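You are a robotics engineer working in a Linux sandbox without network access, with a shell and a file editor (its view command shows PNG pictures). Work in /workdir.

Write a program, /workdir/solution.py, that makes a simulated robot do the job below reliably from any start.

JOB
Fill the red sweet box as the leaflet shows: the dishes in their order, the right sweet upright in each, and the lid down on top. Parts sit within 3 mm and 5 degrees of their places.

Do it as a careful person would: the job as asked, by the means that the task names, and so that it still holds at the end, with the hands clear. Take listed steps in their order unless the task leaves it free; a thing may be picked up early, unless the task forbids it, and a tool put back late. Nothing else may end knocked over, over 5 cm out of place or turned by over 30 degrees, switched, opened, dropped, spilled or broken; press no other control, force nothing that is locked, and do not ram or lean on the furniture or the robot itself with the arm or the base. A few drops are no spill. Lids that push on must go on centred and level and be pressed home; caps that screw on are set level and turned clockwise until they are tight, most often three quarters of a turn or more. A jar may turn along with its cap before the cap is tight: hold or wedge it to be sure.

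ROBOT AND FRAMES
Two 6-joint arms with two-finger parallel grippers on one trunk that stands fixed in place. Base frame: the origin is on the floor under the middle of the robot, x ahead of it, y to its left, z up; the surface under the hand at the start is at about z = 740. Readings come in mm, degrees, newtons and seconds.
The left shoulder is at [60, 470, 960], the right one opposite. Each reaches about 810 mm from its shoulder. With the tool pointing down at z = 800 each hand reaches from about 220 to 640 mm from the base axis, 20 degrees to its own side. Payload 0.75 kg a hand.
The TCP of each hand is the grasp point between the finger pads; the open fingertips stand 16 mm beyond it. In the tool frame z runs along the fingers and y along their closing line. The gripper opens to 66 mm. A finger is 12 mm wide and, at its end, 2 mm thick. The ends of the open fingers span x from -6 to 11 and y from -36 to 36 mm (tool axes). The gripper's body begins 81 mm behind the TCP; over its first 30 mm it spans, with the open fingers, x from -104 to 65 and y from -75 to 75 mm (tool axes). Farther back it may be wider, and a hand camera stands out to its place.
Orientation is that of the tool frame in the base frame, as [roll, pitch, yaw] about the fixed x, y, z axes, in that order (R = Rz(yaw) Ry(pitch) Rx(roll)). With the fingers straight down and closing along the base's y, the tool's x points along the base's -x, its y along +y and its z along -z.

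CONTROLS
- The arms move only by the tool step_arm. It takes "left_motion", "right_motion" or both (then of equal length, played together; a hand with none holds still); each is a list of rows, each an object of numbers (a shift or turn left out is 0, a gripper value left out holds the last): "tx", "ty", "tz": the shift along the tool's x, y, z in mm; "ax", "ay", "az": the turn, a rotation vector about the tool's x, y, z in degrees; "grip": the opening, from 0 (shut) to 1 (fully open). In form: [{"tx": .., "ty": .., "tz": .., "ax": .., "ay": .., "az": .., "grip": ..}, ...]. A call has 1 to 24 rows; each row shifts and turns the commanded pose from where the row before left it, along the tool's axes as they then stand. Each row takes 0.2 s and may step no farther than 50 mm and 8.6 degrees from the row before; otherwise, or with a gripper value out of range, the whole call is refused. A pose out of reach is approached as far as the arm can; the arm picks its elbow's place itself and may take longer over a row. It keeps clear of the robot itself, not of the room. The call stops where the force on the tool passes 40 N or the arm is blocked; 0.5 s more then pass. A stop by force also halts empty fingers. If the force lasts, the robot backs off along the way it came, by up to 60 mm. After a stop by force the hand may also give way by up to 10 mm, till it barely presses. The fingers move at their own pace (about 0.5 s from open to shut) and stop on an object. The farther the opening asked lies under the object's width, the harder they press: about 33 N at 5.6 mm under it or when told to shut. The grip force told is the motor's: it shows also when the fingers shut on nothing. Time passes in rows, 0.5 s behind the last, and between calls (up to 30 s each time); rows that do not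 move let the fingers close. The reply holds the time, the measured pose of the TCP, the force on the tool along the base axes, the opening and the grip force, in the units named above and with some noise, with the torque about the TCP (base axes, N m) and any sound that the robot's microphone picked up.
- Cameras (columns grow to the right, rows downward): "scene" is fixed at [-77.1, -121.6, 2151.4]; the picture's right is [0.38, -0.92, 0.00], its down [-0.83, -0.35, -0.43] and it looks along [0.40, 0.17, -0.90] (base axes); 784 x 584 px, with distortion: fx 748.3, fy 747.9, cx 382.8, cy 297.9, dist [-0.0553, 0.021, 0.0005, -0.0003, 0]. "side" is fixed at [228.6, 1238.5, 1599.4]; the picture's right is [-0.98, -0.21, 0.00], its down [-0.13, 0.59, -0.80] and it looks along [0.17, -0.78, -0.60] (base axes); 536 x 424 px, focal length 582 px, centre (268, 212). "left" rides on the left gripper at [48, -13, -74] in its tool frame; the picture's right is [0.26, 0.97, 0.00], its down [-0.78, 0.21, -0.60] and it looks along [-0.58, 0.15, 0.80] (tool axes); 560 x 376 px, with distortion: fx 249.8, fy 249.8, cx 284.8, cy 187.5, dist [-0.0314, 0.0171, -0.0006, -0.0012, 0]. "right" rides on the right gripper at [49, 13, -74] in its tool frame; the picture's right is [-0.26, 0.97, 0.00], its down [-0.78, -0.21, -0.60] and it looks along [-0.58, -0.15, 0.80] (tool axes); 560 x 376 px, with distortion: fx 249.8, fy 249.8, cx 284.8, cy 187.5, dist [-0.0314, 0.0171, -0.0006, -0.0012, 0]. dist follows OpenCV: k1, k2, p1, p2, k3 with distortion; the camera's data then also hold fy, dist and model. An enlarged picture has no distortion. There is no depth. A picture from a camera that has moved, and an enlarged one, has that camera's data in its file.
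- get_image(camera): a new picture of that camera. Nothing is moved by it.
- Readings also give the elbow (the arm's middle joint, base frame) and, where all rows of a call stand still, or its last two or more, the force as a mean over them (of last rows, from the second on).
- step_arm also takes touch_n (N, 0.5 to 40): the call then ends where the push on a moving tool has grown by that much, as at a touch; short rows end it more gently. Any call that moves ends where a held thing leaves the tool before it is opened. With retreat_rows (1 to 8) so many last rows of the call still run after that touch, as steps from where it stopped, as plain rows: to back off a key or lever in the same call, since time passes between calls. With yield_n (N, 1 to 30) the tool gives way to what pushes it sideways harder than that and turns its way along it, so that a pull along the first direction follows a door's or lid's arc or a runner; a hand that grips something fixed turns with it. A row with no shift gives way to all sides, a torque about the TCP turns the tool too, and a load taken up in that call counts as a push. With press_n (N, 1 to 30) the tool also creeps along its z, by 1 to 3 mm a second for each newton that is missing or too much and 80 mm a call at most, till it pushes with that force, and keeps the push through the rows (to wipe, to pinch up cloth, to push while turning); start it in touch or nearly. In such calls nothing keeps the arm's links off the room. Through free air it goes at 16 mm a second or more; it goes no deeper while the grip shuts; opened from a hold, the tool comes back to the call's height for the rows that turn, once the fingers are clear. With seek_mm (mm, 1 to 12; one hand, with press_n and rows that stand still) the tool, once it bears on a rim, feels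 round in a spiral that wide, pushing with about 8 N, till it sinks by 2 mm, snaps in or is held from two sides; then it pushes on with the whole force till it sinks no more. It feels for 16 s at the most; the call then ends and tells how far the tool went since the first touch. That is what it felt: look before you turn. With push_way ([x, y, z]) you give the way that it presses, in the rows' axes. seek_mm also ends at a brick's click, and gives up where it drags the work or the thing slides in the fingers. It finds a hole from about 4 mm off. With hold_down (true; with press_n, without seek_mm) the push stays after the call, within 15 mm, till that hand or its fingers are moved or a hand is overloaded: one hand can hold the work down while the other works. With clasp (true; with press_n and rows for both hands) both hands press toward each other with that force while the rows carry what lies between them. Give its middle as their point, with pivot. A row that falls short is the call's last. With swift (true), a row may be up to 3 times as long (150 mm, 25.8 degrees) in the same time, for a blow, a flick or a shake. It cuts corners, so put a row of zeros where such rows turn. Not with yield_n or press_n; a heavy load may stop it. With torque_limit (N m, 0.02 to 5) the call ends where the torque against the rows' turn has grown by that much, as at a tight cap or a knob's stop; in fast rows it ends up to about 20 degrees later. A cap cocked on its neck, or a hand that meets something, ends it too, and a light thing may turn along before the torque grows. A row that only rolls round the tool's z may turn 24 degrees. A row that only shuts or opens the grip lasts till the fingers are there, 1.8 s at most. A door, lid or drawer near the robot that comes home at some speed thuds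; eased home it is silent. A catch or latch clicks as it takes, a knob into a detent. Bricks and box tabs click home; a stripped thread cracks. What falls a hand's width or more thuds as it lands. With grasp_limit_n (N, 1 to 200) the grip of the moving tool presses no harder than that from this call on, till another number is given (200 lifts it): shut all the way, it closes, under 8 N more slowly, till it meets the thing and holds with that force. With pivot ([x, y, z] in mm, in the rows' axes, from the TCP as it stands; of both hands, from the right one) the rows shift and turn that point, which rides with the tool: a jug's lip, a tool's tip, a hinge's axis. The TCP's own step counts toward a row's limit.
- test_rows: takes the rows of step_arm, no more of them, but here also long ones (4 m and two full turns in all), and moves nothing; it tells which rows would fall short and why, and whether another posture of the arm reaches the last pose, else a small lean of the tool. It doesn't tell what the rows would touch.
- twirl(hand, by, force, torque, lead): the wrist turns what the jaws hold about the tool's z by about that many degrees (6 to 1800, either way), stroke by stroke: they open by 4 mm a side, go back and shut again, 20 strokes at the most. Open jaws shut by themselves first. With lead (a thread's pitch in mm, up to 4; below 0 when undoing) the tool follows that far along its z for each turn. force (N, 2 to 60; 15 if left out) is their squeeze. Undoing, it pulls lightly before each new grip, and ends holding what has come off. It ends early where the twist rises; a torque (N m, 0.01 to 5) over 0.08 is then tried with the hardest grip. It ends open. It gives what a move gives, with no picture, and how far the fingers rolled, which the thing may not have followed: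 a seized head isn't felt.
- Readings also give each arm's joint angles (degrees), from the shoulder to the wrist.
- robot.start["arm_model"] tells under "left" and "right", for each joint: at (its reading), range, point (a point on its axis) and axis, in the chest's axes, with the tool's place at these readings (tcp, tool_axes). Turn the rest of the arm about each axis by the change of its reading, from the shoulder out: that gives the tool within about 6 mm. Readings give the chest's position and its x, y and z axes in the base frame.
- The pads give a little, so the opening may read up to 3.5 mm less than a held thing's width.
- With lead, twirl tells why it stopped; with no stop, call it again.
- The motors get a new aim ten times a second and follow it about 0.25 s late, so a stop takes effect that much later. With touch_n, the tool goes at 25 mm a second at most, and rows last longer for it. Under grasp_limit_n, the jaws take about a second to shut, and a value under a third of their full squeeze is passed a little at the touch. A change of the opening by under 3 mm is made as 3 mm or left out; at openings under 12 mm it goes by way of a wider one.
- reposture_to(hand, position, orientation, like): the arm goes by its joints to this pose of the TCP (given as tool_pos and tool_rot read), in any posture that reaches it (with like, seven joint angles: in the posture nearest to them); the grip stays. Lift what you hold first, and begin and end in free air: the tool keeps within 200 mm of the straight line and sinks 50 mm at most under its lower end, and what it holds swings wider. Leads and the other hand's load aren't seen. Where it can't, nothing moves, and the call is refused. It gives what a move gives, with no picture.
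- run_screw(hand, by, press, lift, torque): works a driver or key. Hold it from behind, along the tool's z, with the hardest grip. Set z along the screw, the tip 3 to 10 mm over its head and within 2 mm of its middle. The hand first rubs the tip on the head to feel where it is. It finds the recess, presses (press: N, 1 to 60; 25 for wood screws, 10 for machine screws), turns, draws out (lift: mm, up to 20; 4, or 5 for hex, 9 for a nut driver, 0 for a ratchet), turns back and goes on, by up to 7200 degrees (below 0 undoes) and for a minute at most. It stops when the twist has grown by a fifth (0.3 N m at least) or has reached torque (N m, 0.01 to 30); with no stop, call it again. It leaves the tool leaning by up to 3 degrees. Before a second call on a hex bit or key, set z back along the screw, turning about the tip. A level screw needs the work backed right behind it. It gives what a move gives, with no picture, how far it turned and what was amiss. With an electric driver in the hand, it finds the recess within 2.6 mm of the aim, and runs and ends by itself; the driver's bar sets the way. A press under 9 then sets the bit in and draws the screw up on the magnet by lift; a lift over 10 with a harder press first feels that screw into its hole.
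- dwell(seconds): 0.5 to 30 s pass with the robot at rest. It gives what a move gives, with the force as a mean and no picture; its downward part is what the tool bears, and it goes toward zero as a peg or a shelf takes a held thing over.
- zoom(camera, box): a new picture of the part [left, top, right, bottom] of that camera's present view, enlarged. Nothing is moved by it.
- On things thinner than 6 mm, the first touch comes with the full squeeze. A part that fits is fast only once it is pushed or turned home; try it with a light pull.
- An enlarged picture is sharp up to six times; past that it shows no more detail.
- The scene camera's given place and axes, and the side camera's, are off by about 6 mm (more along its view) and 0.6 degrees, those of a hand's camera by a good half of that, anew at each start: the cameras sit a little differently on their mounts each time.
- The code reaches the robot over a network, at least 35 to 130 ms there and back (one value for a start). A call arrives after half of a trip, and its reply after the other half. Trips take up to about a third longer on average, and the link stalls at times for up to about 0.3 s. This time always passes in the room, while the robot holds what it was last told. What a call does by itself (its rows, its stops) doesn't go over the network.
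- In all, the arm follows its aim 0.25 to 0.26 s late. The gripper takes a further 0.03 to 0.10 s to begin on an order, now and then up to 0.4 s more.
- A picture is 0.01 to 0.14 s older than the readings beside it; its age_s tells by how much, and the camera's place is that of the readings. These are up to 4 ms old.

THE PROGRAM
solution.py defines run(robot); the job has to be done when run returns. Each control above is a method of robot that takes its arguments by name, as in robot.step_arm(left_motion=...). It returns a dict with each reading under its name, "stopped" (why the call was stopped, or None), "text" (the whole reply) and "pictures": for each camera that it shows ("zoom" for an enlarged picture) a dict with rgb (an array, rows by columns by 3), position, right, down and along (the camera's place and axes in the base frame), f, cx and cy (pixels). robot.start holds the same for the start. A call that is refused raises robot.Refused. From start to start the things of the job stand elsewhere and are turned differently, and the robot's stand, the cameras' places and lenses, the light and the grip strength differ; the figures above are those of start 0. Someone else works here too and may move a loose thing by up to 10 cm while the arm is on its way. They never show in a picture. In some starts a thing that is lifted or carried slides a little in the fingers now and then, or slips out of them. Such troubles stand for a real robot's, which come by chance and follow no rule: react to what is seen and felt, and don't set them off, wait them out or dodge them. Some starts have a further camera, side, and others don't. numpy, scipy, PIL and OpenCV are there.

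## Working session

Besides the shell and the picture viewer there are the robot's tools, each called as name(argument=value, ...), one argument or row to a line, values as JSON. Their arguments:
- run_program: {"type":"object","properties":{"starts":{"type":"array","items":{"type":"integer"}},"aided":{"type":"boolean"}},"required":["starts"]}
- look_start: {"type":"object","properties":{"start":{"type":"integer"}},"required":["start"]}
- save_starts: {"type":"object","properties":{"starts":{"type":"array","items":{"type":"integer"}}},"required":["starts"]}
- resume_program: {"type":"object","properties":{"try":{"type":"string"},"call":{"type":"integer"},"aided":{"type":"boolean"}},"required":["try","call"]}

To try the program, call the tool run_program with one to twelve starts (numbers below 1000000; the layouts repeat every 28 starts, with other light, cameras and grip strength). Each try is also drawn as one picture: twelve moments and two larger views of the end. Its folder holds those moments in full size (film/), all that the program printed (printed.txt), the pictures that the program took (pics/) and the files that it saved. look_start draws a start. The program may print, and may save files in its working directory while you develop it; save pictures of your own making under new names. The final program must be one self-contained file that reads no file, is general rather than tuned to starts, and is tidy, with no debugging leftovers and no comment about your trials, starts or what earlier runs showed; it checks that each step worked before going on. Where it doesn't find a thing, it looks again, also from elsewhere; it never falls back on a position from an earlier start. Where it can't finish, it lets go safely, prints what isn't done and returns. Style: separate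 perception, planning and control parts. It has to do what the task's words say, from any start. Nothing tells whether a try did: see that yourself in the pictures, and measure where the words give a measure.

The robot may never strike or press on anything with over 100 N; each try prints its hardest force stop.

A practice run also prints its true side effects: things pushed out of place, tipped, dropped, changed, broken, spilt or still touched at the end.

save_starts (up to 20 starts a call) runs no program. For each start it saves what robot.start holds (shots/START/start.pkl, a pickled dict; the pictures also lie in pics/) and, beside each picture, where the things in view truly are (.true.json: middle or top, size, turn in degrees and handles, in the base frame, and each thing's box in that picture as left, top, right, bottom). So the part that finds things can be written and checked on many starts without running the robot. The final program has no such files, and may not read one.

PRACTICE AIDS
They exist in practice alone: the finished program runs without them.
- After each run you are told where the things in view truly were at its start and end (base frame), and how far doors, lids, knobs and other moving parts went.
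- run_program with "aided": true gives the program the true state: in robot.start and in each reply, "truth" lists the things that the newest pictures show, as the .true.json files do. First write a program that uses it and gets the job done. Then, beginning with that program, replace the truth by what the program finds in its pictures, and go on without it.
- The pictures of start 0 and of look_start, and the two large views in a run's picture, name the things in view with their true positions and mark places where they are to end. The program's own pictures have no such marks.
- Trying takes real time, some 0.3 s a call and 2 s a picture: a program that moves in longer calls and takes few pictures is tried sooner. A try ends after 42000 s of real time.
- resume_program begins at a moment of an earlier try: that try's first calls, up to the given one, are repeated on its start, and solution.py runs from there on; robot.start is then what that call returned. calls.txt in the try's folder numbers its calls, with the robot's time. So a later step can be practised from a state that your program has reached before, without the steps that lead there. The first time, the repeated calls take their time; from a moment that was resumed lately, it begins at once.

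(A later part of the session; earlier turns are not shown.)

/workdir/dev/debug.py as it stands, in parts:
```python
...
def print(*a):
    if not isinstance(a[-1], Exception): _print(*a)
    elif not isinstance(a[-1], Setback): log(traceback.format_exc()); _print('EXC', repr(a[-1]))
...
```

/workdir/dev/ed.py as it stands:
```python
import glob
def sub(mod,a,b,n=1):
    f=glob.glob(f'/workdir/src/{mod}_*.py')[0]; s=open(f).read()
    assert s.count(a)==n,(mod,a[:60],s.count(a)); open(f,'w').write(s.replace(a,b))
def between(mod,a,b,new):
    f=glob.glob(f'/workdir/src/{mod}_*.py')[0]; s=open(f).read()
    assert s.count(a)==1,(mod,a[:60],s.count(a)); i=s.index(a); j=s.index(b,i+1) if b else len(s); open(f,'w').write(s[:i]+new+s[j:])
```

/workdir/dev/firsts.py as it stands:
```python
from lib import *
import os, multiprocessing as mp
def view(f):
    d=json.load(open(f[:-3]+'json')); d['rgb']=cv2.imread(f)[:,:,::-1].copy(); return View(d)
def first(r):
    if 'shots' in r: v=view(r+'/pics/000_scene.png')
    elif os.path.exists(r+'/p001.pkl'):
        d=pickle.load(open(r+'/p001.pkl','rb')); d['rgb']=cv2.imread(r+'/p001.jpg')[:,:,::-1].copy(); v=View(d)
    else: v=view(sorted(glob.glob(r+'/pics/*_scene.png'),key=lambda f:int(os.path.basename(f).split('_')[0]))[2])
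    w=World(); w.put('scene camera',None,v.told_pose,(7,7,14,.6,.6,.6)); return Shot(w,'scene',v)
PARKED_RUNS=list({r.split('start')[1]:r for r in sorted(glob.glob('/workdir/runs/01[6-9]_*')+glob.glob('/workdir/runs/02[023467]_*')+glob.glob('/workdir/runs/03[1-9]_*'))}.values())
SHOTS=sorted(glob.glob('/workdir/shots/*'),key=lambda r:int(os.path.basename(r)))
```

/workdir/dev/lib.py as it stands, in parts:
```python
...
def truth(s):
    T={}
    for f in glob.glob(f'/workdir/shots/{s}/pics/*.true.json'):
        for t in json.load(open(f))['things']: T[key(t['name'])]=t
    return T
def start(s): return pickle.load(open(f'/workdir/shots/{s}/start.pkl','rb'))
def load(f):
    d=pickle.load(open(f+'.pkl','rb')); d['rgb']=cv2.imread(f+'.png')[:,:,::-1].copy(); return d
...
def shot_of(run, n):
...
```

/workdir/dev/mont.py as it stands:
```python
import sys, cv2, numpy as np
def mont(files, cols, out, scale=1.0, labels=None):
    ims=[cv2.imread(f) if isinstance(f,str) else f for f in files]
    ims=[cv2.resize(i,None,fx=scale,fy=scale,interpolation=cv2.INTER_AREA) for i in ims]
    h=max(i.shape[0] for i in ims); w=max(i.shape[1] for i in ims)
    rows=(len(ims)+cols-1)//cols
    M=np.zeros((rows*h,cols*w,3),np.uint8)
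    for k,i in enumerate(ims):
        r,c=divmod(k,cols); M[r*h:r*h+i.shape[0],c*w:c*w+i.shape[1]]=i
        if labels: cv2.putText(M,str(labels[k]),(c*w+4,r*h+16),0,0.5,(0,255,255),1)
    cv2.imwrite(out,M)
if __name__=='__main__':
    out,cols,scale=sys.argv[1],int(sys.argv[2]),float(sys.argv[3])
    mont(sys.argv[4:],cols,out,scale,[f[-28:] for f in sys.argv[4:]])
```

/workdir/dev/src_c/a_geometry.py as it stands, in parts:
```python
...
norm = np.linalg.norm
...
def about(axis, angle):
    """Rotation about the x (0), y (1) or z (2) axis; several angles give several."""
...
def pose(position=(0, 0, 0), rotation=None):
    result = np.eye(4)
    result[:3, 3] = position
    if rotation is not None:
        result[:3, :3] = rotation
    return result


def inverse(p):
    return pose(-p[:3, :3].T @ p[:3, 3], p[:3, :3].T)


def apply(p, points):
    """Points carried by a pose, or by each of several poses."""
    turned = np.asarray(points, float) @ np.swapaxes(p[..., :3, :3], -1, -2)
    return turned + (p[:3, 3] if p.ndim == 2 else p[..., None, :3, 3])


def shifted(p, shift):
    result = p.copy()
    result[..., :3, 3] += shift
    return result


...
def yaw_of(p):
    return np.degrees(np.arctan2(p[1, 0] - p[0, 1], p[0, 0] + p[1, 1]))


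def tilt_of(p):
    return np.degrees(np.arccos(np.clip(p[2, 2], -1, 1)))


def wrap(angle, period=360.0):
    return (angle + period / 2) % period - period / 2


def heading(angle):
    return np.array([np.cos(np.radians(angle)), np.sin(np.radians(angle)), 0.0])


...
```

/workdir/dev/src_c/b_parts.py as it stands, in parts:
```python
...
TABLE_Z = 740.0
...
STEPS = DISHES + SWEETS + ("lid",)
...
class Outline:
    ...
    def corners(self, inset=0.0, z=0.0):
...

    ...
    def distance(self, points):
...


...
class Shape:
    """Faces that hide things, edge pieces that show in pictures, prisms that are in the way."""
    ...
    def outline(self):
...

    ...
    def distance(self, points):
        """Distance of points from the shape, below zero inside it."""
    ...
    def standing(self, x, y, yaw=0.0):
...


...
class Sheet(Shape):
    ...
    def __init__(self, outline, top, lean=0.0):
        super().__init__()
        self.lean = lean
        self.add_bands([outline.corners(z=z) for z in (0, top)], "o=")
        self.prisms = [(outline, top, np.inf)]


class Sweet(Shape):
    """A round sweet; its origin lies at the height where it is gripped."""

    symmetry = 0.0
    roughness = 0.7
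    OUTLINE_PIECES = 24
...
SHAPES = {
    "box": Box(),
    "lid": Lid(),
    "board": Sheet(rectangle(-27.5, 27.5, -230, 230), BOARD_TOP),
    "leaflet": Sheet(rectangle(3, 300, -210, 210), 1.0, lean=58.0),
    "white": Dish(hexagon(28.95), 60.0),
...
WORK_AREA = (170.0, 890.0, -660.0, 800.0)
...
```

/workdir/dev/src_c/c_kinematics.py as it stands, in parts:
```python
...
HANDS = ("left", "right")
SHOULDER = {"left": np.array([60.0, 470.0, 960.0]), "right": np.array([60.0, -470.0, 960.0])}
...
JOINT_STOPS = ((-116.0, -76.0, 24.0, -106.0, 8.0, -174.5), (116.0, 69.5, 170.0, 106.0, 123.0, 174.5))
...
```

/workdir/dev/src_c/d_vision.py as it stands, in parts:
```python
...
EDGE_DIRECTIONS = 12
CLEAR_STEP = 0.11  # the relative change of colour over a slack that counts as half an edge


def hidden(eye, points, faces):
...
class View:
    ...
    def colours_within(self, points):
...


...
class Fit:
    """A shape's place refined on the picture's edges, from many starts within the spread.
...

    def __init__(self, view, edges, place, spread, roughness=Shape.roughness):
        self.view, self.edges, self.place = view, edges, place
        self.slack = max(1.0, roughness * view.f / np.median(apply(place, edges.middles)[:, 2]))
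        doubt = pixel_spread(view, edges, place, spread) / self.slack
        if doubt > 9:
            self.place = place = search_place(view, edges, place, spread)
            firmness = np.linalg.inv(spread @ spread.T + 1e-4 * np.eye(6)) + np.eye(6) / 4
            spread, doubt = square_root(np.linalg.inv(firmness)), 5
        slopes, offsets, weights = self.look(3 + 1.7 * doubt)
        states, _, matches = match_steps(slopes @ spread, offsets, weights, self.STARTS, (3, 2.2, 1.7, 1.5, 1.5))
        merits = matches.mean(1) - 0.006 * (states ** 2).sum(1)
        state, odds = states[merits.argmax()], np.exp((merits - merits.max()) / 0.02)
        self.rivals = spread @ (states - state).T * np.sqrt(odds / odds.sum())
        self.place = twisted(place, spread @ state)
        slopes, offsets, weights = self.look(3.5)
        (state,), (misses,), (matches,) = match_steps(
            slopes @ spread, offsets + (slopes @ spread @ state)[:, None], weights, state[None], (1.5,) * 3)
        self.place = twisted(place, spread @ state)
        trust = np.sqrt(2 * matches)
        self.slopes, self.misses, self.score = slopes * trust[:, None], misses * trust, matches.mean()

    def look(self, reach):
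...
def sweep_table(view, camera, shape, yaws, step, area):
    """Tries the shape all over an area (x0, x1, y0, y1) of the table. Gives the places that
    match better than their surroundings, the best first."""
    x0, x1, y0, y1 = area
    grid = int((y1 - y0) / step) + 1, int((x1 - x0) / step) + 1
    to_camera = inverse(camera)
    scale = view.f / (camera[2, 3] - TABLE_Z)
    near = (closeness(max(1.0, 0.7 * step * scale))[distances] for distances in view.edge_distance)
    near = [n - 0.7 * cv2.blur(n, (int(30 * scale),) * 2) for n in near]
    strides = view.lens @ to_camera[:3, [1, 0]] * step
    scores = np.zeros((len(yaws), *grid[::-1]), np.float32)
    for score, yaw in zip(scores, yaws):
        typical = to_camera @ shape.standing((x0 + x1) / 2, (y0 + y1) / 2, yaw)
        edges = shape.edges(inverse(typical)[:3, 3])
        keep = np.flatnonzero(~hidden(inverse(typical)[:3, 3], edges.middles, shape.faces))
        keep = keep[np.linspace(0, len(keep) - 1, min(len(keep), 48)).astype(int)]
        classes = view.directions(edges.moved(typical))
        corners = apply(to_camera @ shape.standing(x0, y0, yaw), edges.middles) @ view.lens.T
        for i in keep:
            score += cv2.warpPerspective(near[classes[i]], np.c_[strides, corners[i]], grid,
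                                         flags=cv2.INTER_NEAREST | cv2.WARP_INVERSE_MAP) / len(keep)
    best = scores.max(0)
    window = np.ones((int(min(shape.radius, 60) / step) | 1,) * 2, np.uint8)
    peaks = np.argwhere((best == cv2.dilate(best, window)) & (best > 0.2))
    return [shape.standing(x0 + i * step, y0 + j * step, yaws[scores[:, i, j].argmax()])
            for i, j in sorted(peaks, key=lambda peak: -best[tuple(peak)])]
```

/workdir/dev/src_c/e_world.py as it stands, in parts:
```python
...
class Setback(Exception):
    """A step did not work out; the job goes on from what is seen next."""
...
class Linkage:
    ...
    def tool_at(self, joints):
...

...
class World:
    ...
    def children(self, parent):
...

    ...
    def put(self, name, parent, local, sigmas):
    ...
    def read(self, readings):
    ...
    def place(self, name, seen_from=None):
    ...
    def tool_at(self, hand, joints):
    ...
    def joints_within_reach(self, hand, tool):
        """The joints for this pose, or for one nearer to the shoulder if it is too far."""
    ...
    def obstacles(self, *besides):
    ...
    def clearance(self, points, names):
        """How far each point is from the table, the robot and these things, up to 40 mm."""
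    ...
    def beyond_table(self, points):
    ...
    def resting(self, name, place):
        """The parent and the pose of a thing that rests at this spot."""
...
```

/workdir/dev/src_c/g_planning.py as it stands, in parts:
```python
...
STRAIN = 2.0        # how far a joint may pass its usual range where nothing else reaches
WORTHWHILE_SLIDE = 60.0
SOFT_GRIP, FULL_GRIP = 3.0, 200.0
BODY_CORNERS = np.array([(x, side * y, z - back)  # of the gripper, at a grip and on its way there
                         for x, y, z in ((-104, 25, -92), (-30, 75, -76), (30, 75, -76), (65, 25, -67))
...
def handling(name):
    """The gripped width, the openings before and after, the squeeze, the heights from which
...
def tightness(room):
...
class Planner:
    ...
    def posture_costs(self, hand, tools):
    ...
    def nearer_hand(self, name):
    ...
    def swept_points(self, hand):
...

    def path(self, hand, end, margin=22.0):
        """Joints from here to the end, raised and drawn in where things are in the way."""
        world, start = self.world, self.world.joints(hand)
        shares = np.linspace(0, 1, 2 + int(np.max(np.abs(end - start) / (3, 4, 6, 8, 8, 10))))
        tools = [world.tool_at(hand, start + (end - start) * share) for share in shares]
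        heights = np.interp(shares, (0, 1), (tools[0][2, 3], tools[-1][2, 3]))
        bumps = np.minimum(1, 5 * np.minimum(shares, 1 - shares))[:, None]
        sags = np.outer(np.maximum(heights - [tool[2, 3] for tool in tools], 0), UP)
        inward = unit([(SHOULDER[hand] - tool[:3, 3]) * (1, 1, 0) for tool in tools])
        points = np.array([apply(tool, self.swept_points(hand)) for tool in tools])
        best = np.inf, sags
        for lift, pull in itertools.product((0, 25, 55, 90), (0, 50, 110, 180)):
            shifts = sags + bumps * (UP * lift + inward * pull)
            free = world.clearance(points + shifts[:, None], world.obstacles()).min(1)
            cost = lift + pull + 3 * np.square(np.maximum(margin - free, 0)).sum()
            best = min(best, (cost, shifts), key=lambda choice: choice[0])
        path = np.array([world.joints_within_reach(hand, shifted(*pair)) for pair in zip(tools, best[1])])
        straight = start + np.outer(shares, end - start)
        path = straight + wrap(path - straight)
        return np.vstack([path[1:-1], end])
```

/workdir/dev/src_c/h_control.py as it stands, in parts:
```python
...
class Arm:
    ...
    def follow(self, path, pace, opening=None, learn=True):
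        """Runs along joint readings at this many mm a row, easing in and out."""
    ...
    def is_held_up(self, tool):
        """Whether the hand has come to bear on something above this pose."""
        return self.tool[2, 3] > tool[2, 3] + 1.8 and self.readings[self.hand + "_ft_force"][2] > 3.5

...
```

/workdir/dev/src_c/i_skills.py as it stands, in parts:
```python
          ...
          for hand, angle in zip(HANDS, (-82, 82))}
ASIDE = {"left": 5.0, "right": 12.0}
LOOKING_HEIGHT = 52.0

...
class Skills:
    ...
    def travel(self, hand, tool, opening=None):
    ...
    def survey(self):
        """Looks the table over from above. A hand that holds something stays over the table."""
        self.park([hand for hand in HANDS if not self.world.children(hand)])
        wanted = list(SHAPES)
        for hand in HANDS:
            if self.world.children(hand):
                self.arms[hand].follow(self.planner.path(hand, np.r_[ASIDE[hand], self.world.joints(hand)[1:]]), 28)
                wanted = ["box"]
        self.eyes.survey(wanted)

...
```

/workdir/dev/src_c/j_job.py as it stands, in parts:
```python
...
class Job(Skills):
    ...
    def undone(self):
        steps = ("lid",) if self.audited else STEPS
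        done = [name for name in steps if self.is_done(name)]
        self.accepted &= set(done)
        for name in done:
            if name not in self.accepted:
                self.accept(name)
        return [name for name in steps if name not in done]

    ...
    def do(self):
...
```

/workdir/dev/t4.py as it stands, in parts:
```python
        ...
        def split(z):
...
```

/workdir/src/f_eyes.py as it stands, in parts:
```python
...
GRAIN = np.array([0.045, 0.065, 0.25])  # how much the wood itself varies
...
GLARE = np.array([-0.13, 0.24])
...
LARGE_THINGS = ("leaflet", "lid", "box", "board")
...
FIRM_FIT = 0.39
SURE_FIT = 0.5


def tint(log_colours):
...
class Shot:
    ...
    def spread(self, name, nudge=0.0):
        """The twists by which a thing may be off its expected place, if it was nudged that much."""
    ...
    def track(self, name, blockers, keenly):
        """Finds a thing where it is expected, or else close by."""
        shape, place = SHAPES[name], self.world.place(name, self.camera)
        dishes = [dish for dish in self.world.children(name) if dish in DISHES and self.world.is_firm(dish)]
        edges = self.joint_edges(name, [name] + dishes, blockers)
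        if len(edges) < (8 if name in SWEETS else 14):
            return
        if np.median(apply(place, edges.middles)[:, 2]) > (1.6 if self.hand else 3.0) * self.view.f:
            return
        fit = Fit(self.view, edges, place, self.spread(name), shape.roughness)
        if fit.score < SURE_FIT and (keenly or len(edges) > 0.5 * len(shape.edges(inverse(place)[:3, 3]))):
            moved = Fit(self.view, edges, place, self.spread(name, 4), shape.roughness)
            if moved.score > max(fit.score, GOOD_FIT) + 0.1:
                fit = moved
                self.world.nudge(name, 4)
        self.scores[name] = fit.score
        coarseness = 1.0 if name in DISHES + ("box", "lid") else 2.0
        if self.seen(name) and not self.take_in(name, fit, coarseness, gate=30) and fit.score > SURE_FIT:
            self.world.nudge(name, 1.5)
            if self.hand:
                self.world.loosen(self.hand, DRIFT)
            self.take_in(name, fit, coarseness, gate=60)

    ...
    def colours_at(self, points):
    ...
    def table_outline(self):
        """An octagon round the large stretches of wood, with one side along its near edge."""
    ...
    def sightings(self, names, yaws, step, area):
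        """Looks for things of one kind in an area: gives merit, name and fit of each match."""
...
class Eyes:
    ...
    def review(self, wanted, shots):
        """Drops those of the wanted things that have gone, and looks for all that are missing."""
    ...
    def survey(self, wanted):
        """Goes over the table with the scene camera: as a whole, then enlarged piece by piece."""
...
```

```bash
cd /workdir/dev; grep -n "^class Shape" -A22 ../src/b_parts.py; cat > e91.py <<'E'
from ed import *
sub('d','''            score += cv2.warpPerspective(near[classes[i]], np.c_[strides, corners[i]], grid,
                                         flags''','''            score += cv2.warpPerspective(near[classes[i]], np.c_[strides, corners[i]], grid, borderValue=unseen,
                                         flags''')
sub('d','''    scores = np.zeros((len(yaws), *grid[::-1]), np.float32)
''','''    unseen = 0.45 * bool(shape.lean)  # what an edge beyond the picture counts, if the shape stands tall
    scores = np.zeros((len(yaws), *grid[::-1]), np.float32)
''')
E
python e91.py; cat > t73.py <<'E'
from firsts import *
def one(r):
    s=first(r); w=s.world; w.table=s.table_outline(); cam=w.place(s.camera); sh=SHAPES['leaflet']
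    s.likeness=lambda n,p:[1.]
    out=[]
    for m,_,f in s.sightings(['leaflet'],np.arange(-36,37,1.5),4.,WORK_AREA):
        c=tint(s.view.colours_within(apply(f.place,sh.outline.corners(3,1))))-s.wood; h=c[:,:2]
        g=np.clip(h@GLARE/(GLARE@GLARE),0,1); viv=norm(h-np.outer(g,GLARE),axis=1)>.15
        out.append((f.score,len(f.edges),np.mean((np.abs(c)<1.3*GRAIN).all(1)),np.mean((np.abs(c)<.7*GRAIN).all(1)),viv.mean(),*(cam@f.place)[:2,3],yaw_of(cam@f.place)))
    return r,np.array(sorted(out,reverse=True))
with mp.Pool(2) as p: R=dict(p.map(one,PARKED_RUNS+SHOTS))
pickle.dump(R,open('t73.pkl','wb'))
E
time OMP_NUM_THREADS=1 python t73.py; cat > t74.py <<'E'
import pickle,numpy as np,os,re
np.set_printoptions(precision=2,suppress=True,linewidth=200)
R=pickle.load(open('t73.pkl','rb')); lay=lambda r:int(re.findall(r'\d+',r)[-1])%28
ref={k:np.median([a[0,5:7] for r,a in R.items() if lay(r)==k],0) for k in range(28)}
T=[];F=[]
for r,a in R.items():
    d=np.linalg.norm(a[:,5:7]-ref[lay(r)],axis=1); ok=d<28
    if not ok[0] or a[0,1]<55: print(os.path.basename(r),a[ok][:1],a[~ok][:1])
    if ok.any(): T.append(a[ok][0])
    F+=list(a[d>150])
print(np.percentile(T,[0,5,50,95,100],axis=0)[:,:5]); print(np.percentile(F,[0,5,50,95,100],axis=0)[:,:5])
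E
python t74.py
```

```text
84:class Shape:
85-    """Faces that hide things, edge pieces that show in pictures, prisms that are in the way."""
86-
87-    symmetry = 360.0  # the turn that leaves it the same; 0 for round things
88-    waist = 0.0       # height of its origin over its base
89-    lean = 0.0        # how it stands on the table
90-    piece = 9.0       # length of its edge pieces
91-    fewest = 1        # how many of them even a short edge has
92-    roughness = 0.45  # how far its true edges stray from them
93-
94-    def __init__(self):
95-        self.faces = np.zeros((0, 3, 3))
96-        self.pieces = np.zeros((0, 4, 3))  # the two ends, the normals of the two faces
97-        self.marks = np.zeros((0, 2))      # whether it always shows, its sign
98-        self.prisms = []                   # outline, top, thickness of the wall
99-
100-    @property
101-    def outline(self):
102-        return self.prisms[0][0]
103-
104-    @property
105-    def top(self):
106-        return self.prisms[0][1]
real	1m17.252s
user	2m23.357s
sys	0m1.798s
Traceback (most recent call last):
  File "/workdir/dev/t74.py", line 4, in <module>
    ref={k:np.median([a[0,5:7] for r,a in R.items() if lay(r)==k],0) for k in range(28)}
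                      ~^^^^^^^
IndexError: too many indices for array: array is 1-dimensional, but 2 were indexed
```

```bash
cd /workdir/dev; sed -i 's/^ref=/print([r for r,a in R.items() if not len(a)]); R={r:a for r,a in R.items() if len(a)}\nref=/' t74.py; python t74.py; python t72.py ../runs/027_start8403 ../shots/{109,110,111}
```

```text
['/workdir/runs/022_start36', '/workdir/shots/36', '/workdir/shots/37']
019_start12 [] [[  0.52  35.     0.15   0.09   0.07 826.83  52.69  15.16]]
019_start35 [[  0.59  93.     0.04   0.     0.09 704.18 111.07  -1.49]] [[  0.65  33.     0.42   0.33   0.   851.59 112.5   -1.27]]
022_start40 [] [[  0.78  93.     0.02   0.     0.12 699.42  -9.2   15.03]]
023_start25 [] [[  0.72 108.     0.02   0.     0.1  692.04 120.14   7.97]]
027_start8403 [[  0.75  47.     0.03   0.     0.15 733.41  53.74  -0.62]] [[  0.63  39.     0.03   0.     0.16 814.84  62.77  -0.77]]
12 [] [[  0.56  33.     0.1    0.05   0.09 842.97  -6.38  15.14]]
34 [[  0.7   49.     0.03   0.     0.14 725.04 -22.68 -19.27]] []
35 [[  0.59  93.     0.04   0.     0.09 704.22 110.99  -1.49]] [[  0.65  33.     0.42   0.34   0.   851.6  112.41  -1.27]]
40 [] [[  0.78  93.     0.03   0.     0.12 699.43  -9.22  15.03]]
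109 [] [[  0.59  37.     0.07   0.01   0.16 775.91 150.4    7.63]]
110 [[  0.79  47.     0.03   0.     0.15 688.26  32.97   9.76]] [[  0.4   35.     0.99   0.66   0.   753.32 494.47   8.03]]
111 [[  0.49  46.     0.02   0.     0.13 681.48 140.02   2.71]] []
[[  0.49  46.     0.02   0.     0.09]
 [  0.59  60.95   0.02   0.     0.1 ]
 [  0.76  93.     0.03   0.     0.12]
 [  0.83 108.     0.06   0.01   0.13]
 [  0.87 108.     0.2    0.02   0.15]]
[[  0.34  30.     0.     0.     0.  ]
 [  0.34  34.     0.01   0.     0.  ]
 [  0.41  59.5    0.5    0.31   0.05]
 [  0.52 108.     0.94   0.72   0.11]
 [  0.62 108.     1.     0.91   0.42]]
../runs/027_start8403 217 [(1, [734.0, 52.0], 0, 0.93, 1), (2, [814.0, 64.0], -2, 0.91, 1), (5, [790.0, -644.0], 2, 0.74, 0), (17, [886.0, -660.0], -36, 1.0, 0), (18, [890.0, -660.0], -36, 1.0, 0)]
    [(0.7, 0.75, [733.0, 54.0, 737.0]), (0.58, 0.63, [815.0, 63.0, 740.0]), (0.48, 0.52, [771.0, 48.0, 740.0]), (0.21, 0.39, [885.0, 138.0, 741.0]), (0.18, 0.51, [731.0, -58.0, 739.0])]
../shots/109 573 [(1, [658.0, 128.0], 4, 0.75, 1), (3, [886.0, 176.0], 9, 0.83, 1), (7, [190.0, -660.0], -36, 1.0, 0), (10, [878.0, 228.0], 8, 0.56, 1), (13, [782.0, 112.0], 6, 0.83, 1)]
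    [(0.36, 0.48, [660.0, 126.0, 741.0]), (0.45, 0.54, [781.0, 110.0, 740.0]), (0.49, 0.59, [776.0, 150.0, 739.0])]
../shots/110 794 [(6, [690.0, 32.0], 10, 0.92, 1), (9, [874.0, 272.0], 3, 0.69, 1), (15, [874.0, 308.0], 4, 0.66, 1), (17, [802.0, 684.0], 24, 1.0, 1), (19, [822.0, 728.0], 34, 1.0, 0)]
    [(0.73, 0.79, [688.0, 33.0, 741.0])]
../shots/111 1473 [(0, [850.0, 128.0], 6, 1.0, 1), (1, [862.0, 248.0], 4, 0.67, 1), (2, [866.0, 404.0], -12, 0.99, 1), (3, [890.0, 204.0], -9, 1.0, 1), (4, [866.0, 288.0], -4, 0.96, 1)]
    [(0.46, 0.49, [681.0, 140.0, 739.0])]
```

```bash
cd /workdir; cmp solution.py dev/final_c.py && echo "solution.py = final_c"; diff -r dev/src_c src
```

```text
solution.py = final_c
diff -r dev/src_c/d_vision.py src/d_vision.py
249a250
>     unseen = 0.45 * bool(shape.lean)  # what an edge beyond the picture counts, if the shape stands tall
259c260
<             score += cv2.warpPerspective(near[classes[i]], np.c_[strides, corners[i]], grid,
---
>             score += cv2.warpPerspective(near[classes[i]], np.c_[strides, corners[i]], grid, borderValue=unseen,
diff -r dev/src_c/f_eyes.py src/f_eyes.py
15a16
> GRAIN = np.array([0.045, 0.065, 0.25])  # how much the wood itself varies
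243c244,247
<         wooden = (np.abs(self.colours_at(points)) < (0.045, 0.065, 0.25)).all(1) & self.view.shows(points)
---
>         colours, shown = self.colours_at(points), self.view.shows(points)
>         samples = colours[shown][::97]
>         alike = (np.abs(samples[:, None] - samples) < 0.6 * GRAIN).all(2)
>         wooden = (np.abs(colours - samples[alike[alike.sum(1).argmax()]].mean(0)) < GRAIN).all(1) & shown
322a327,328
>         if names[0] == "leaflet":
>             return [1 - 2.5 * np.mean((np.abs(colours) < 1.3 * GRAIN).all(1))]
345c351
<         for spot in itertools.islice(spots, 40 if "board" in names else 12):
---
>         for spot in itertools.islice(spots, 40 if names[0] in ("board", "leaflet") else 12):
```

```bash
cd /workdir/dev; cat > e92.py <<'E'
from ed import *
sub('d','''    unseen = 0.45 * bool(shape.lean)  # what an edge beyond the picture counts, if the shape stands tall
''','')
sub('d','''grid, borderValue=unseen,''','''grid, borderValue=UNSEEN_EDGE,''')
sub('d','''that counts as half an edge
''','''that counts as half an edge
UNSEEN_EDGE = 0.19  # what an edge beyond the picture's border counts in a search
''')
sub('f','''            return [1 - 2.5 * np.mean((np.abs(colours) < 1.3 * GRAIN).all(1))]
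''','''            before = self.colours_at(apply(place, [(-12, y, 18) for y in range(-200, 201, 10)]))
            bare, printed = np.mean((np.abs(colours) < 0.8 * GRAIN).all(1)), min(vivid.mean() / 0.08, 1)
            return [(1 - 4 * bare) * printed * np.mean(norm(before[:, :2], axis=1) < 0.09)]
''')
E
python e92.py; cat > t73.py <<'E'
from firsts import *
import re
def one(r):
    s=first(r); w=s.world; w.table=s.table_outline(); cam=w.place(s.camera)
    return r,np.array(sorted([(m,len(f.edges),f.score,m/f.score,*(cam@f.place)[:2,3],yaw_of(cam@f.place)) for m,_,f in s.sightings(['leaflet'],np.arange(-36,37,1.5),4.,WORK_AREA)],reverse=True))
with mp.Pool(2) as p: R=dict(p.map(one,PARKED_RUNS+SHOTS))
lay=lambda r:int(re.findall(r'\d+',r)[-1])%28
print(len(R),'none:',[r for r,a in R.items() if not len(a)]); R={r:a for r,a in R.items() if len(a)}
ref={k:np.median([a[0,4:6] for r,a in R.items() if lay(r)==k],0) for k in range(28)}
T=[]
for r,a in R.items():
    d=np.linalg.norm(a[:,4:6]-ref[lay(r)],axis=1); ok=d<35; far=norm(a[:,4:6]-a[0,4:6],axis=1)>30
    if not ok[0] or a[0,1]<55 or a[0,3]<.6 or (far.any() and a[far][0,0]>a[0,0]*.85): print(os.path.basename(r),ok[0],a[0],a[far][:1])
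    if ok.any(): T.append(a[ok][0])
print(np.percentile(T,[0,5,50,100],axis=0)[:,:4])
E
time OMP_NUM_THREADS=1 python t73.py
```

```text
113 none: []
027_start8403 True [  0.74  47.     0.75   0.99 733.41  53.74  -0.62] []
34 True [  0.68  49.     0.7    0.98 725.04 -22.68 -19.27] [[   0.19   47.      0.51    0.37  688.59 -129.25  -19.07]]
109 True [  0.34  47.     0.48   0.69 660.06 125.94   5.12] []
110 True [  0.78  47.     0.79   0.98 688.26  32.97   9.76] []
111 True [  0.48  46.     0.49   0.99 681.48 140.02   2.71] []
117 True [  0.3  108.     0.69   0.43 647.01 216.    16.08] [[  0.26  93.     0.55   0.48 635.15 261.03  16.27]]
[[  0.3   46.     0.48   0.43]
 [  0.48  59.     0.57   0.79]
 [  0.73  93.     0.76   0.98]
 [  0.86 108.     0.87   0.99]]
real	0m59.268s
user	1m48.791s
sys	0m1.710s
```

```bash
cd /workdir/dev; cat t13.py; cat > e93.py <<'E'
from ed import *
sub('f','''SURE_FIT = 0.5
''','''SURE_FIT = 0.5
WINDOW_CLARITY = 0.76  # how much of a fit's score is left behind the lid's window
''')
sub('f','''        fit = Fit(self.view, edges, place, self.spread(name), shape.roughness)
        if fit.score < SURE''','''        clarity = WINDOW_CLARITY if name == "box" and self.hand and "lid" in self.world.children(self.hand) else 1.0
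        fit = Fit(self.view, edges, place, self.spread(name), shape.roughness, clarity)
        if fit.score < SURE''')
sub('f','''self.spread(name, 4), shape.roughness)''','''self.spread(name, 4), shape.roughness, clarity)''')
sub('d','''spread, roughness=Shape.roughness):''','''spread, roughness=Shape.roughness, clarity=1.0):''')
sub('d','''misses * trust, matches.mean()
''','''misses * trust, matches.mean() / clarity
''')
sub('i','''ASIDE = {"left": 5.0, "right": 12.0}
''','')
sub('i','''                self.arms[hand].follow(self.planner.path(hand, np.r_[ASIDE[hand], self.world.joints(hand)[1:]]), 28)
''','''                self.travel(hand, self.planner.waiting_pose(hand))
''')
sub('g','''WORTHWHILE_SLIDE = 60.0
''','''WORTHWHILE_SLIDE = 60.0
ASIDE = {"left": 5.0, "right": 12.0}  # the heading at which an arm leaves the box in view
''')
sub('g','''    def path(self, hand, end, margin=22.0):
''','''    def waiting_pose(self, hand):
        """A pose that keeps the held thing level over a clear part of the table, on the hand's own side."""
        world, tool = self.world, self.world.place(hand)
        foot = np.r_[SHOULDER[hand][:2], TABLE_Z + 130]
        tools = np.array([pose(foot + heading(ASIDE[hand]) * reach, about(2, angle) @ tool[:3, :3])
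                          for reach in range(360, 620, 20) for angle in range(0, 360, 10)])
        costs, joints = self.posture_costs(hand, tools)
        free = world.clearance(apply(tools, self.swept_points(hand)), world.obstacles()).min(1)
        costs += tightness((free - 15) / 4) + (world.beyond_table(tools[:, :3, 3]) + 80).clip(0) / 20
        costs += norm(joints - world.joints(hand), axis=1) / 60
        return tools[costs.argmin()] if costs.min() < np.inf else tool

    def path(self, hand, end, margin=22.0):
''')
sub('j','''        steps = ("lid",) if self.audited else STEPS
''','''        self.audited &= "box" in self.world.things
        steps = ("lid",) if self.audited else STEPS
''')
E
python e93.py; OMP_NUM_THREADS=1 python t70.py
```

```text
from lib import *
import os
def world_for(s):
    W=World(); st=start(s); W.read(st); T=truth(s)
    f=f'/workdir/dev/fix{s}.pkl'
    if not os.path.exists(f):
        v=View(st['pictures']['scene']); W.put("scene camera", None, v.told_pose, (7, 7, 14, 0.6, 0.6, 0.6)); E=Eyes.__new__(Eyes); E.world=W
        E.discover(LARGE_THINGS,[(Shot(W,'scene',v),WORK_AREA)]); d=np.r_[np.array(T["box"]["centre"][:2])-W.place("box")[:2,3],0] if "box" in W.things else 0
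        pickle.dump({k:shifted(W.place(k),d) for k in ('board','leaflet') if k in W.things},open(f,'wb'))
    F=pickle.load(open(f,'rb'))
    if 'board' not in F:
        if s<28: return world_for(s+28)
        F['board']=pose((350,-140,740))
    for k,p in F.items(): W.put(k,None,p,[1]*6)
    c=apply(F['board'],rectangle(-75,630,-400,800).corners()); W.table=Outline(range(0,360,2),[(c@heading(a)).max() for a in range(0,360,2)])
    for k,t in T.items():
        if k!='board': W.put(k,None,W.resting(k,SHAPES[k].standing(*t['centre'][:2],t['yaw']))[1],[1]*6)
    return W
def goals(W):
    B=W.place('box'); first=min(range(6),key=lambda k:abs(wrap(yaw_of(B)+90-60*k-120))); G={'white':pose(UP*BOX_FLOOR)}
    for i,c in enumerate(FANS): G[c]=slot_pose(first+i)
    for s,d in DISH_OF.items(): G[s]=shifted(G[d],UP*(DISH_FLOOR+SHAPES[s].waist))
    G['lid']=pose(UP*BOX_FLANGE); return {k:Goal('box',g) for k,g in G.items()}
if __name__=='__main__':
  for s in map(int,sys.argv[1:]):
    W=world_for(s); J=Job.__new__(Job); J.world=W; P=J.planner=Planner(W); t0=time.time(); line=f"{s} D={[int(norm((W.place('box')[:3,3]-SHOULDER[h])[:2])) for h in HANDS]} "
    def slide(m,sh):
        global line
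        W.nodes['box'].local=shifted(W.place('box'),sh); line+=f"[{m.name}{m.cost:.0f} {norm(sh):.0f}>{norm((W.place('box')[:3,3]-SHOULDER['left'])[:2]):.0f}] "
    J.slide_box=slide
    for k,g in goals(W).items():
        if k not in W.things: line+=k+'? '; W.put(k,*g,[1]*6); continue
        part=k[:3]+':'
        for i in range(5):
            if k!='lid': J.draw_box()
            m=J.choose_move(k)
            if m.hand is None: part+='XXX'; W.put(k,*g,[1]*6); break
            c,j,d=P.place_costs(m.hand,m.name,m.goal,m.grip)
            part+=(f'<{m.name}>' if m.name!=k else '')+f"{m.hand[0].upper()}{int(round(np.degrees(np.arcsin(m.grip[2,0]))))}"+(f"({m.cost:.0f})" if m.cost>(4 if m.goal.parent else 8) else '')+(f"d{d[c.argmin()]:.0f}" if d[c.argmin()]>4 else ''); W.put(m.name,*m.goal,[1]*6)
            if m.goal.parent: break
        if '(' in part or 'X' in part or '<' in part: line+=part+' '
    print(line,round(time.time()-t0),flush=True)
016_start1 357 0.49/0 | 0.46/0:0 0.22/0:15 0.13/0:25 0.13/0:40 0.15/0:60 0.08/0:91 
016_start2 343 0.57/3 | 0.57/3:0 0.53/3:0 0.18/1:25 0.12/0:41 0.14/0:59 0.13/0:90 
016_start8 301 0.49/1 | 0.52/1:0 0.49/1:0 0.15/0:25 0.11/0:41 0.14/0:60 0.14/0:90 
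016_start9 358 0.63/1 | 0.61/1:0 0.56/1:0 0.19/1:25 0.16/1:41 0.12/0:60 0.24/0:91 
017_start10 349 0.53/1 | 0.51/1:0 0.49/1:0 0.20/0:25 0.09/0:40 0.12/0:60 0.13/0:90 
017_start13 369 0.52/1 | 0.52/0:0 0.24/0:15 0.22/0:25 0.12/1:40 0.10/0:57 0.13/0:90 
017_start15 365 0.53/2 | 0.39/0:7 0.47/1:1 0.11/0:25 0.14/0:40 0.08/0:60 0.15/0:90 
017_start16 387 0.53/2 | 0.45/2:0 0.23/1:15 0.22/0:25 0.07/0:40 0.14/0:60 0.14/0:90 
017_start17 358 0.55/4 | 0.42/1:6 0.28/2:13 0.15/0:25 0.15/0:40 0.13/0:61 0.11/0:90 
017_start18 317 0.55/1 | 0.53/1:0 0.50/1:0 0.20/0:26 0.10/0:41 0.13/0:61 0.15/0:90 
018_start0 304 0.50/1 | 0.47/1:0 0.46/1:0 0.47/0:17 0.10/0:40 0.14/0:60 0.11/0:91 
018_start11 349 0.53/1 | 0.57/1:0 0.46/1:0 0.15/0:25 0.12/0:40 0.28/0:61 0.11/0:90 
018_start3 325 0.52/1 | 0.50/1:0 0.50/1:0 0.13/1:25 0.12/0:41 0.14/0:60 0.13/0:91 
018_start5 308 0.54/2 | 0.50/2:0 0.53/2:0 0.14/0:25 0.10/0:39 0.13/0:60 0.14/0:90 
018_start6 313 0.53/1 | 0.51/1:0 0.48/1:0 0.14/0:25 0.12/0:40 0.14/0:60 0.15/0:90 
019_start12 278 0.61/2 | 0.61/2:0 0.55/2:0 0.15/0:25 0.12/0:42 0.13/0:61 0.18/0:91 
019_start14 298 0.56/2 | 0.51/2:0 0.48/2:0 0.22/0:25 0.14/0:40 0.10/0:61 0.14/0:91 
019_start19 365 0.50/0 | 0.50/0:0 0.46/1:0 0.09/0:25 0.08/0:40 0.09/0:60 0.10/0:90 
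019_start28 312 0.55/1 | 0.50/1:0 0.45/1:0 0.14/0:25 0.14/0:40 0.08/0:61 0.12/0:90 
019_start35 315 0.56/0 | 0.53/1:0 0.56/0:0 0.13/0:25 0.09/0:40 0.15/0:60 0.13/0:90 
019_start7 355 0.58/0 | 0.54/0:0 0.51/1:0 0.11/0:25 0.11/0:40 0.17/0:60 0.14/0:90 
021_start38 142 no score
021_start38 146 no score
021_start38 158 0.50/2 | 0.48/2:0 0.50/2:0 0.16/0:24 0.13/0:41 0.15/0:60 0.17/0:91 
028_start840015 154 0.44/1 | 0.39/1:0 0.37/0:22 0.27/0:27 0.16/0:40 0.12/0:53 0.16/0:89 
028_start840015 250 0.61/0 | 0.52/0:8 0.65/0:4 0.50/0:9 0.64/0:67 0.00/0:62 0.12/0:90 
```

```bash
cd /workdir/dev; cat > t75.py <<'E'
"""Whole job, kinematics only: clearance of every planned path, and of the waiting pose at each carry."""
from lib import *
import multiprocessing as mp, t13, firsts, os
from firsts import first
def world(s):
    W=World(); W.read(start(s)); T=truth(s); sh=first(f'/workdir/shots/{s}'); w=sh.world; w.table=sh.table_outline()
    E=Eyes.__new__(Eyes); E.world=w; E.review(LARGE_THINGS,[(sh,WORK_AREA)]); W.table=w.table
    d=np.r_[np.array(T["box"]["centre"][:2])-w.place("box")[:2,3],0] if "box" in w.things else 0
    for k in ('leaflet','board'):
        if k in w.things: W.put(k,None,shifted(w.place(k),d),[1]*6)
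    for k,t in T.items():
        if k!='board': W.put(k,None,W.resting(k,SHAPES[k].standing(*t['centre'][:2],t['yaw']))[1],[1]*6)
    return W
class Yes:
    scores={}
    def __getattr__(s,n): return lambda *a,**k:s
class FakeArm(Arm):
    def __init__(s,W,h): s.world,s.hand=W,h; s.readings={h+'_ft_force':[0,0,0]}
    def grip(s,o,**k): s.world.openings[s.hand]=max(o,s.width)
    width=0
    def follow(s,path,pace,opening=None,learn=True):
        W=s.world; path=np.vstack([W.joints(s.hand),np.clip(path,*JOINT_STOPS)])
        if opening is not None: W.openings[s.hand]=opening
        T=np.array([W.tool_at(s.hand,q) for q in path]); pts=apply(T,Planner(W).swept_points(s.hand)); held=W.children(s.hand)
        tilt=max(tilt_of(t@W.place(held[0],s.hand)) for t in T) if held else 0
        if pace>20: W.rec.append((W.tag,s.hand[0],held,W.clearance(pts,['leaflet']).min(),SHAPES['leaflet'].distance(apply(inverse(W.place('leaflet')),pts)).min(),W.clearance(pts,W.obstacles()).min(),tilt,W.beyond_table(T[-1,:3,3])))
        W.nodes[s.hand+' arm'].joints=path[-1]
class J(Job):
    def __init__(s,W):
        s.world=W; s.eyes=Yes(); s.planner=Planner(W); s.arms={h:FakeArm(W,h) for h in HANDS}
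        s.tries,s.placings=collections.Counter(),collections.Counter(); s.accepted=set(); s.audited,s.setbacks=False,0
    def attempt(s,a):
        try: a(); return True
        except Setback as e: s.world.sb.append(str(e)); return False
    def pick(s,m):
        s.arms[m.hand].width=handling(m.name).width; super().pick(m)
    def examine(s,name):
        for roll in np.array((-100,0,100))*np.copysign(1,s.world.joints(s.planner.nearer_hand(name))[5]): s.view(s.planner.nearer_hand(name),name,roll,55+1.3*SHAPES[name].radius)
        s.world.doubted.discard(name)
    def check_hold(s,hand,name,*l):
        if l:
            W=s.world; q=W.joints(hand); W.tag='wait'; s.survey(); W.tag=''; W.nodes[hand+' arm'].joints=q
def one(s):
    W=world(s); W.rec=[]; W.sb=[]; W.tag=''; j=J(W)
    if set(STEPS)-set(W.things): return f'{s} incomplete'
    with contextlib.redirect_stdout(None): j.do()
    t=f'{s} undone {j.undone()} {W.sb[:2]}'
    for tag in ('','wait'):
        R=[r for r in W.rec if r[0]==tag]; a=min(R,key=lambda r:r[4]); b=min(R,key=lambda r:r[5]); c=max(R,key=lambda r:r[6])
        t+=f' |{tag} leaf {a[4]:.0f}{a[1]}{"".join(a[2])} all {b[5]:.0f}{b[1]}{"".join(b[2])} tilt {c[6]:.0f}{"".join(c[2])}'+(f' edge {max(r[7] for r in R):.0f}' if tag else '')
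    return t
with mp.Pool(2) as p:
    for t in p.imap(one,map(int,sys.argv[1:])): print(t,flush=True)
E
time OMP_NUM_THREADS=1 timeout 570 python t75.py $(seq 100 119) $(seq 36 43)
```

```text
100 undone [] [] | leaf 47lgreen all 20llid tilt 56pink |wait leaf 20lpink all 20lpink tilt 1pink edge -81
101 undone [] [] | leaf 85lgreen all 20rtea tilt 64yellow |wait leaf 35rwhite all 24llid tilt 6yellow edge -81
102 undone [] [] | leaf 24l all 22lpink tilt 23taro |wait leaf 24lpurple all 24lpurple tilt 5lid edge -155
103 undone [] [] | leaf 30lpurple all 21lblue tilt 6blue |wait leaf 22lpink all 22lpink tilt 3lid edge -160
104 undone [] [] | leaf 22lpurple all 19lblue tilt 16foil |wait leaf 20lpink all 20lpink tilt 0sesame edge -259
105 undone [] [] | leaf 55rlid all 21llid tilt 16purple |wait leaf 67lpurple all 25llid tilt 0orange edge -80
106 undone [] [] | leaf 32lpurple all 21llid tilt 20tea |wait leaf 20llid all 20llid tilt 1almond edge -113
107 undone [] [] | leaf 20lpink all 20lpink tilt 13purple |wait leaf 21lorange all 21lorange tilt 5lid edge -138
108 undone [] [] | leaf 30rlid all 19lsesame tilt 18almond |wait leaf 22rlid all 22rlid tilt 3lid edge -101
109 undone [] [] | leaf 26lpurple all 21llid tilt 14almond |wait leaf 20llid all 20llid tilt 0blue edge -273
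110 undone [] [] | leaf 46lgreen all 22lorange tilt 7lid |wait leaf 25rlid all 25rlid tilt 3lid edge -176
111 undone [] [] | leaf 34lpurple all 22lpurple tilt 19tea |wait leaf 23rlid all 23rlid tilt 2lid edge -125
112 undone [] [] | leaf 57rmooncake all 21llid tilt 20foil |wait leaf 99llid all 25llid tilt 0peach edge -216
113 undone [] [] | leaf 69lgreen all 20llid tilt 47green |wait leaf 67lyellow all 24llid tilt 0foil edge -78
114 undone [] [] | leaf 67rlid all 20llid tilt 20mooncake |wait leaf 77llid all 25llid tilt 0tea edge -170
115 undone [] [] | leaf 46rlid all 20lgreen tilt 49green |wait leaf 108llid all 25llid tilt 0green edge -168
116 undone [] [] | leaf 25lpurple all 20rmooncake tilt 14pink |wait leaf 27lpink all 25llid tilt 0pink edge -99
117 undone [] [] | leaf 19lpurple all 19lpurple tilt 19lid |wait leaf 20lpink all 20lpink tilt 0lid edge -241
118 undone [] [] | leaf 46rlid all 17rlid tilt 47green |wait leaf 114lpurple all 24llid tilt 0sesame edge -125
real	9m30.011s
user	0m0.343s
sys	0m0.046s
```

```bash
cd /workdir/dev; cat > e94.py <<'E'
from ed import *
sub('b','''        self.prisms = [(outline, top, np.inf)]


class Sweet''','''        self.prisms = [(outline, top, np.inf)]

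    def distance(self, points):
        """The space behind a sheet counts as taken by its stand."""
        return super().distance(np.maximum(points, (-np.inf, -np.inf, 0)))


class Sweet''')
sub('g','''        path = straight + wrap(path - straight)
        return np.vstack([path[1:-1], end])
''','''        path = np.vstack([(straight + wrap(path - straight))[1:-1], end])
        if not self.meets_leaflet(hand, [start]) and self.meets_leaflet(hand, path):
            raise Setback(f"the leaflet is in the way of the {hand} hand")
        return path

    def meets_leaflet(self, hand, path):
        if "leaflet" not in self.world.things:
            return False
        tools = np.array([self.world.tool_at(hand, joints) for joints in np.clip(path, *JOINT_STOPS)])
        points = apply(inverse(self.world.place("leaflet")) @ tools, self.swept_points(hand))
        return SHAPES["leaflet"].distance(points).min() <= 0
''')
E
python e94.py; cat > t76.py <<'E'
from lib import *
s=shot_of('028_start840015',154); W=s.world; P=Planner(W); q=W.joints('right'); print('joints',q)
try: P.path('right',np.r_[12,q[1:]]); print('old swing passes')
except Setback as e: print('old swing:',e)
t=P.waiting_pose('right'); e=W.joints_within_reach('right',t); p=P.path('right',e); T=np.array([W.tool_at('right',x) for x in np.clip(p,*JOINT_STOPS)])
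print(t[:3,3],e,'clear',W.clearance(apply(T,P.swept_points('right')),W.obstacles()).min(1).round(),'tilt',max(tilt_of(x@W.place('lid','right')) for x in T))
E
python t76.py; time OMP_NUM_THREADS=1 timeout 560 python t75.py 119 $(seq 36 43) 117 104 107
```

```text
joints [  61.76   59.99   47.18  -33.18   26.42 -135.67]
old swing: the leaflet is in the way of the right hand
[ 568.64 -361.89  870.  ] [ 29.62  38.86  83.69 -56.79  66.59 -63.11] clear [40. 40. 40. 40. 40. 39. 29. 25. 24. 27. 38.] tilt 11.558260236321738
119 undone [] [] | leaf 41rlid all 21llid tilt 49pink |wait leaf 22lpurple all 22lpurple tilt 0pink edge -198
36 undone [] [] | leaf 57lgreen all 24lpink tilt 25purple |wait leaf 28lpurple all 26llid tilt 0sesame edge -183
37 undone [] [] | leaf 49lgreen all 21lpurple tilt 18peach |wait leaf 26lpurple all 25llid tilt 0sesame edge -150
38 undone [] [] | leaf 30lpurple all 22lorange tilt 17yellow |wait leaf 27lpurple all 25llid tilt 0yellow edge -78
39 undone [] [] | leaf 61rlid all 19llid tilt 20mooncake |wait leaf 21rmooncake all 21rmooncake tilt 0tea edge -125
40 undone [] [] | leaf 58lpurple all 21rtaro tilt 15almond |wait leaf 32rlid all 27lpink tilt 5lid edge -155
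41 undone [] [] | leaf 19lpurple all 19lpurple tilt 11blue |wait leaf 42rlid all 24rlid tilt 3lid edge -148
42 undone [] [] | leaf 42lpurple all 19ralmond tilt 12purple |wait leaf 26lpink all 24rlid tilt 6lid edge -95
43 undone [] [] | leaf 56lgreen all 22lpink tilt 60pink |wait leaf 25lpink all 25llid tilt 1pink edge -107
117 undone [] [] | leaf 19lpurple all 19lpurple tilt 19lid |wait leaf 20lpink all 20lpink tilt 0lid edge -241
104 undone [] [] | leaf 22lpurple all 19lblue tilt 16foil |wait leaf 20lpink all 20lpink tilt 0sesame edge -259
107 undone [] [] | leaf 20lpink all 20lpink tilt 13purple |wait leaf 21lorange all 21lorange tilt 5lid edge -138
real	5m58.587s
user	11m7.947s
sys	0m0.372s
```

```bash
cd /workdir/dev; cat > surv.py <<'E'
import sys,os,cv2
from mont import mont
ims=[];lab=[]
for run in sys.argv[1:]:
    r='/workdir/runs/'+run; C=[l.split() for l in open(r+'/calls.txt')]
    P=sorted([f for f in os.listdir(r+'/pics') if f.endswith('.png') and int(f.split('_')[0])>0],key=lambda f:int(f.split('_')[0]))
    I=[c for c in C if c[3] in('get_image','zoom')]
    S=[i for i in range(len(I)-15) if I[i][3]=='get_image' and all(c[3]=='zoom' for c in I[i+1:i+16])]
    print(run,[I[i][1] for i in S]); last=-99
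    for i in S[1:]:
        if float(I[i][1])-last<100: continue
        last=float(I[i][1]); H=[j for j in range(i) if P[j].endswith(('left.png','right.png'))][-2:]
        B=[j for j in range(H[0]) if P[j].endswith('scene.png')][-1]
        for j in [B]+H+[i]: ims.append(cv2.resize(cv2.imread(r+'/pics/'+P[j]),(500,350))); lab.append(run[9:]+' '+I[j][1]+' '+P[j])
mont(ims[:24],4,'/workdir/dev/m1.png',.85,lab)
E
python surv.py 026_start{1009,437,300003} 027_start{56007,280008}
```

```text
026_start1009 ['6.7', '186.6']
026_start437 ['6.6', '533.1']
026_start300003 ['6.7', '1198.6']
027_start56007 ['6.5', '281.6']
027_start280008 ['7.1', '84.9', '91.0', '930.3']
```

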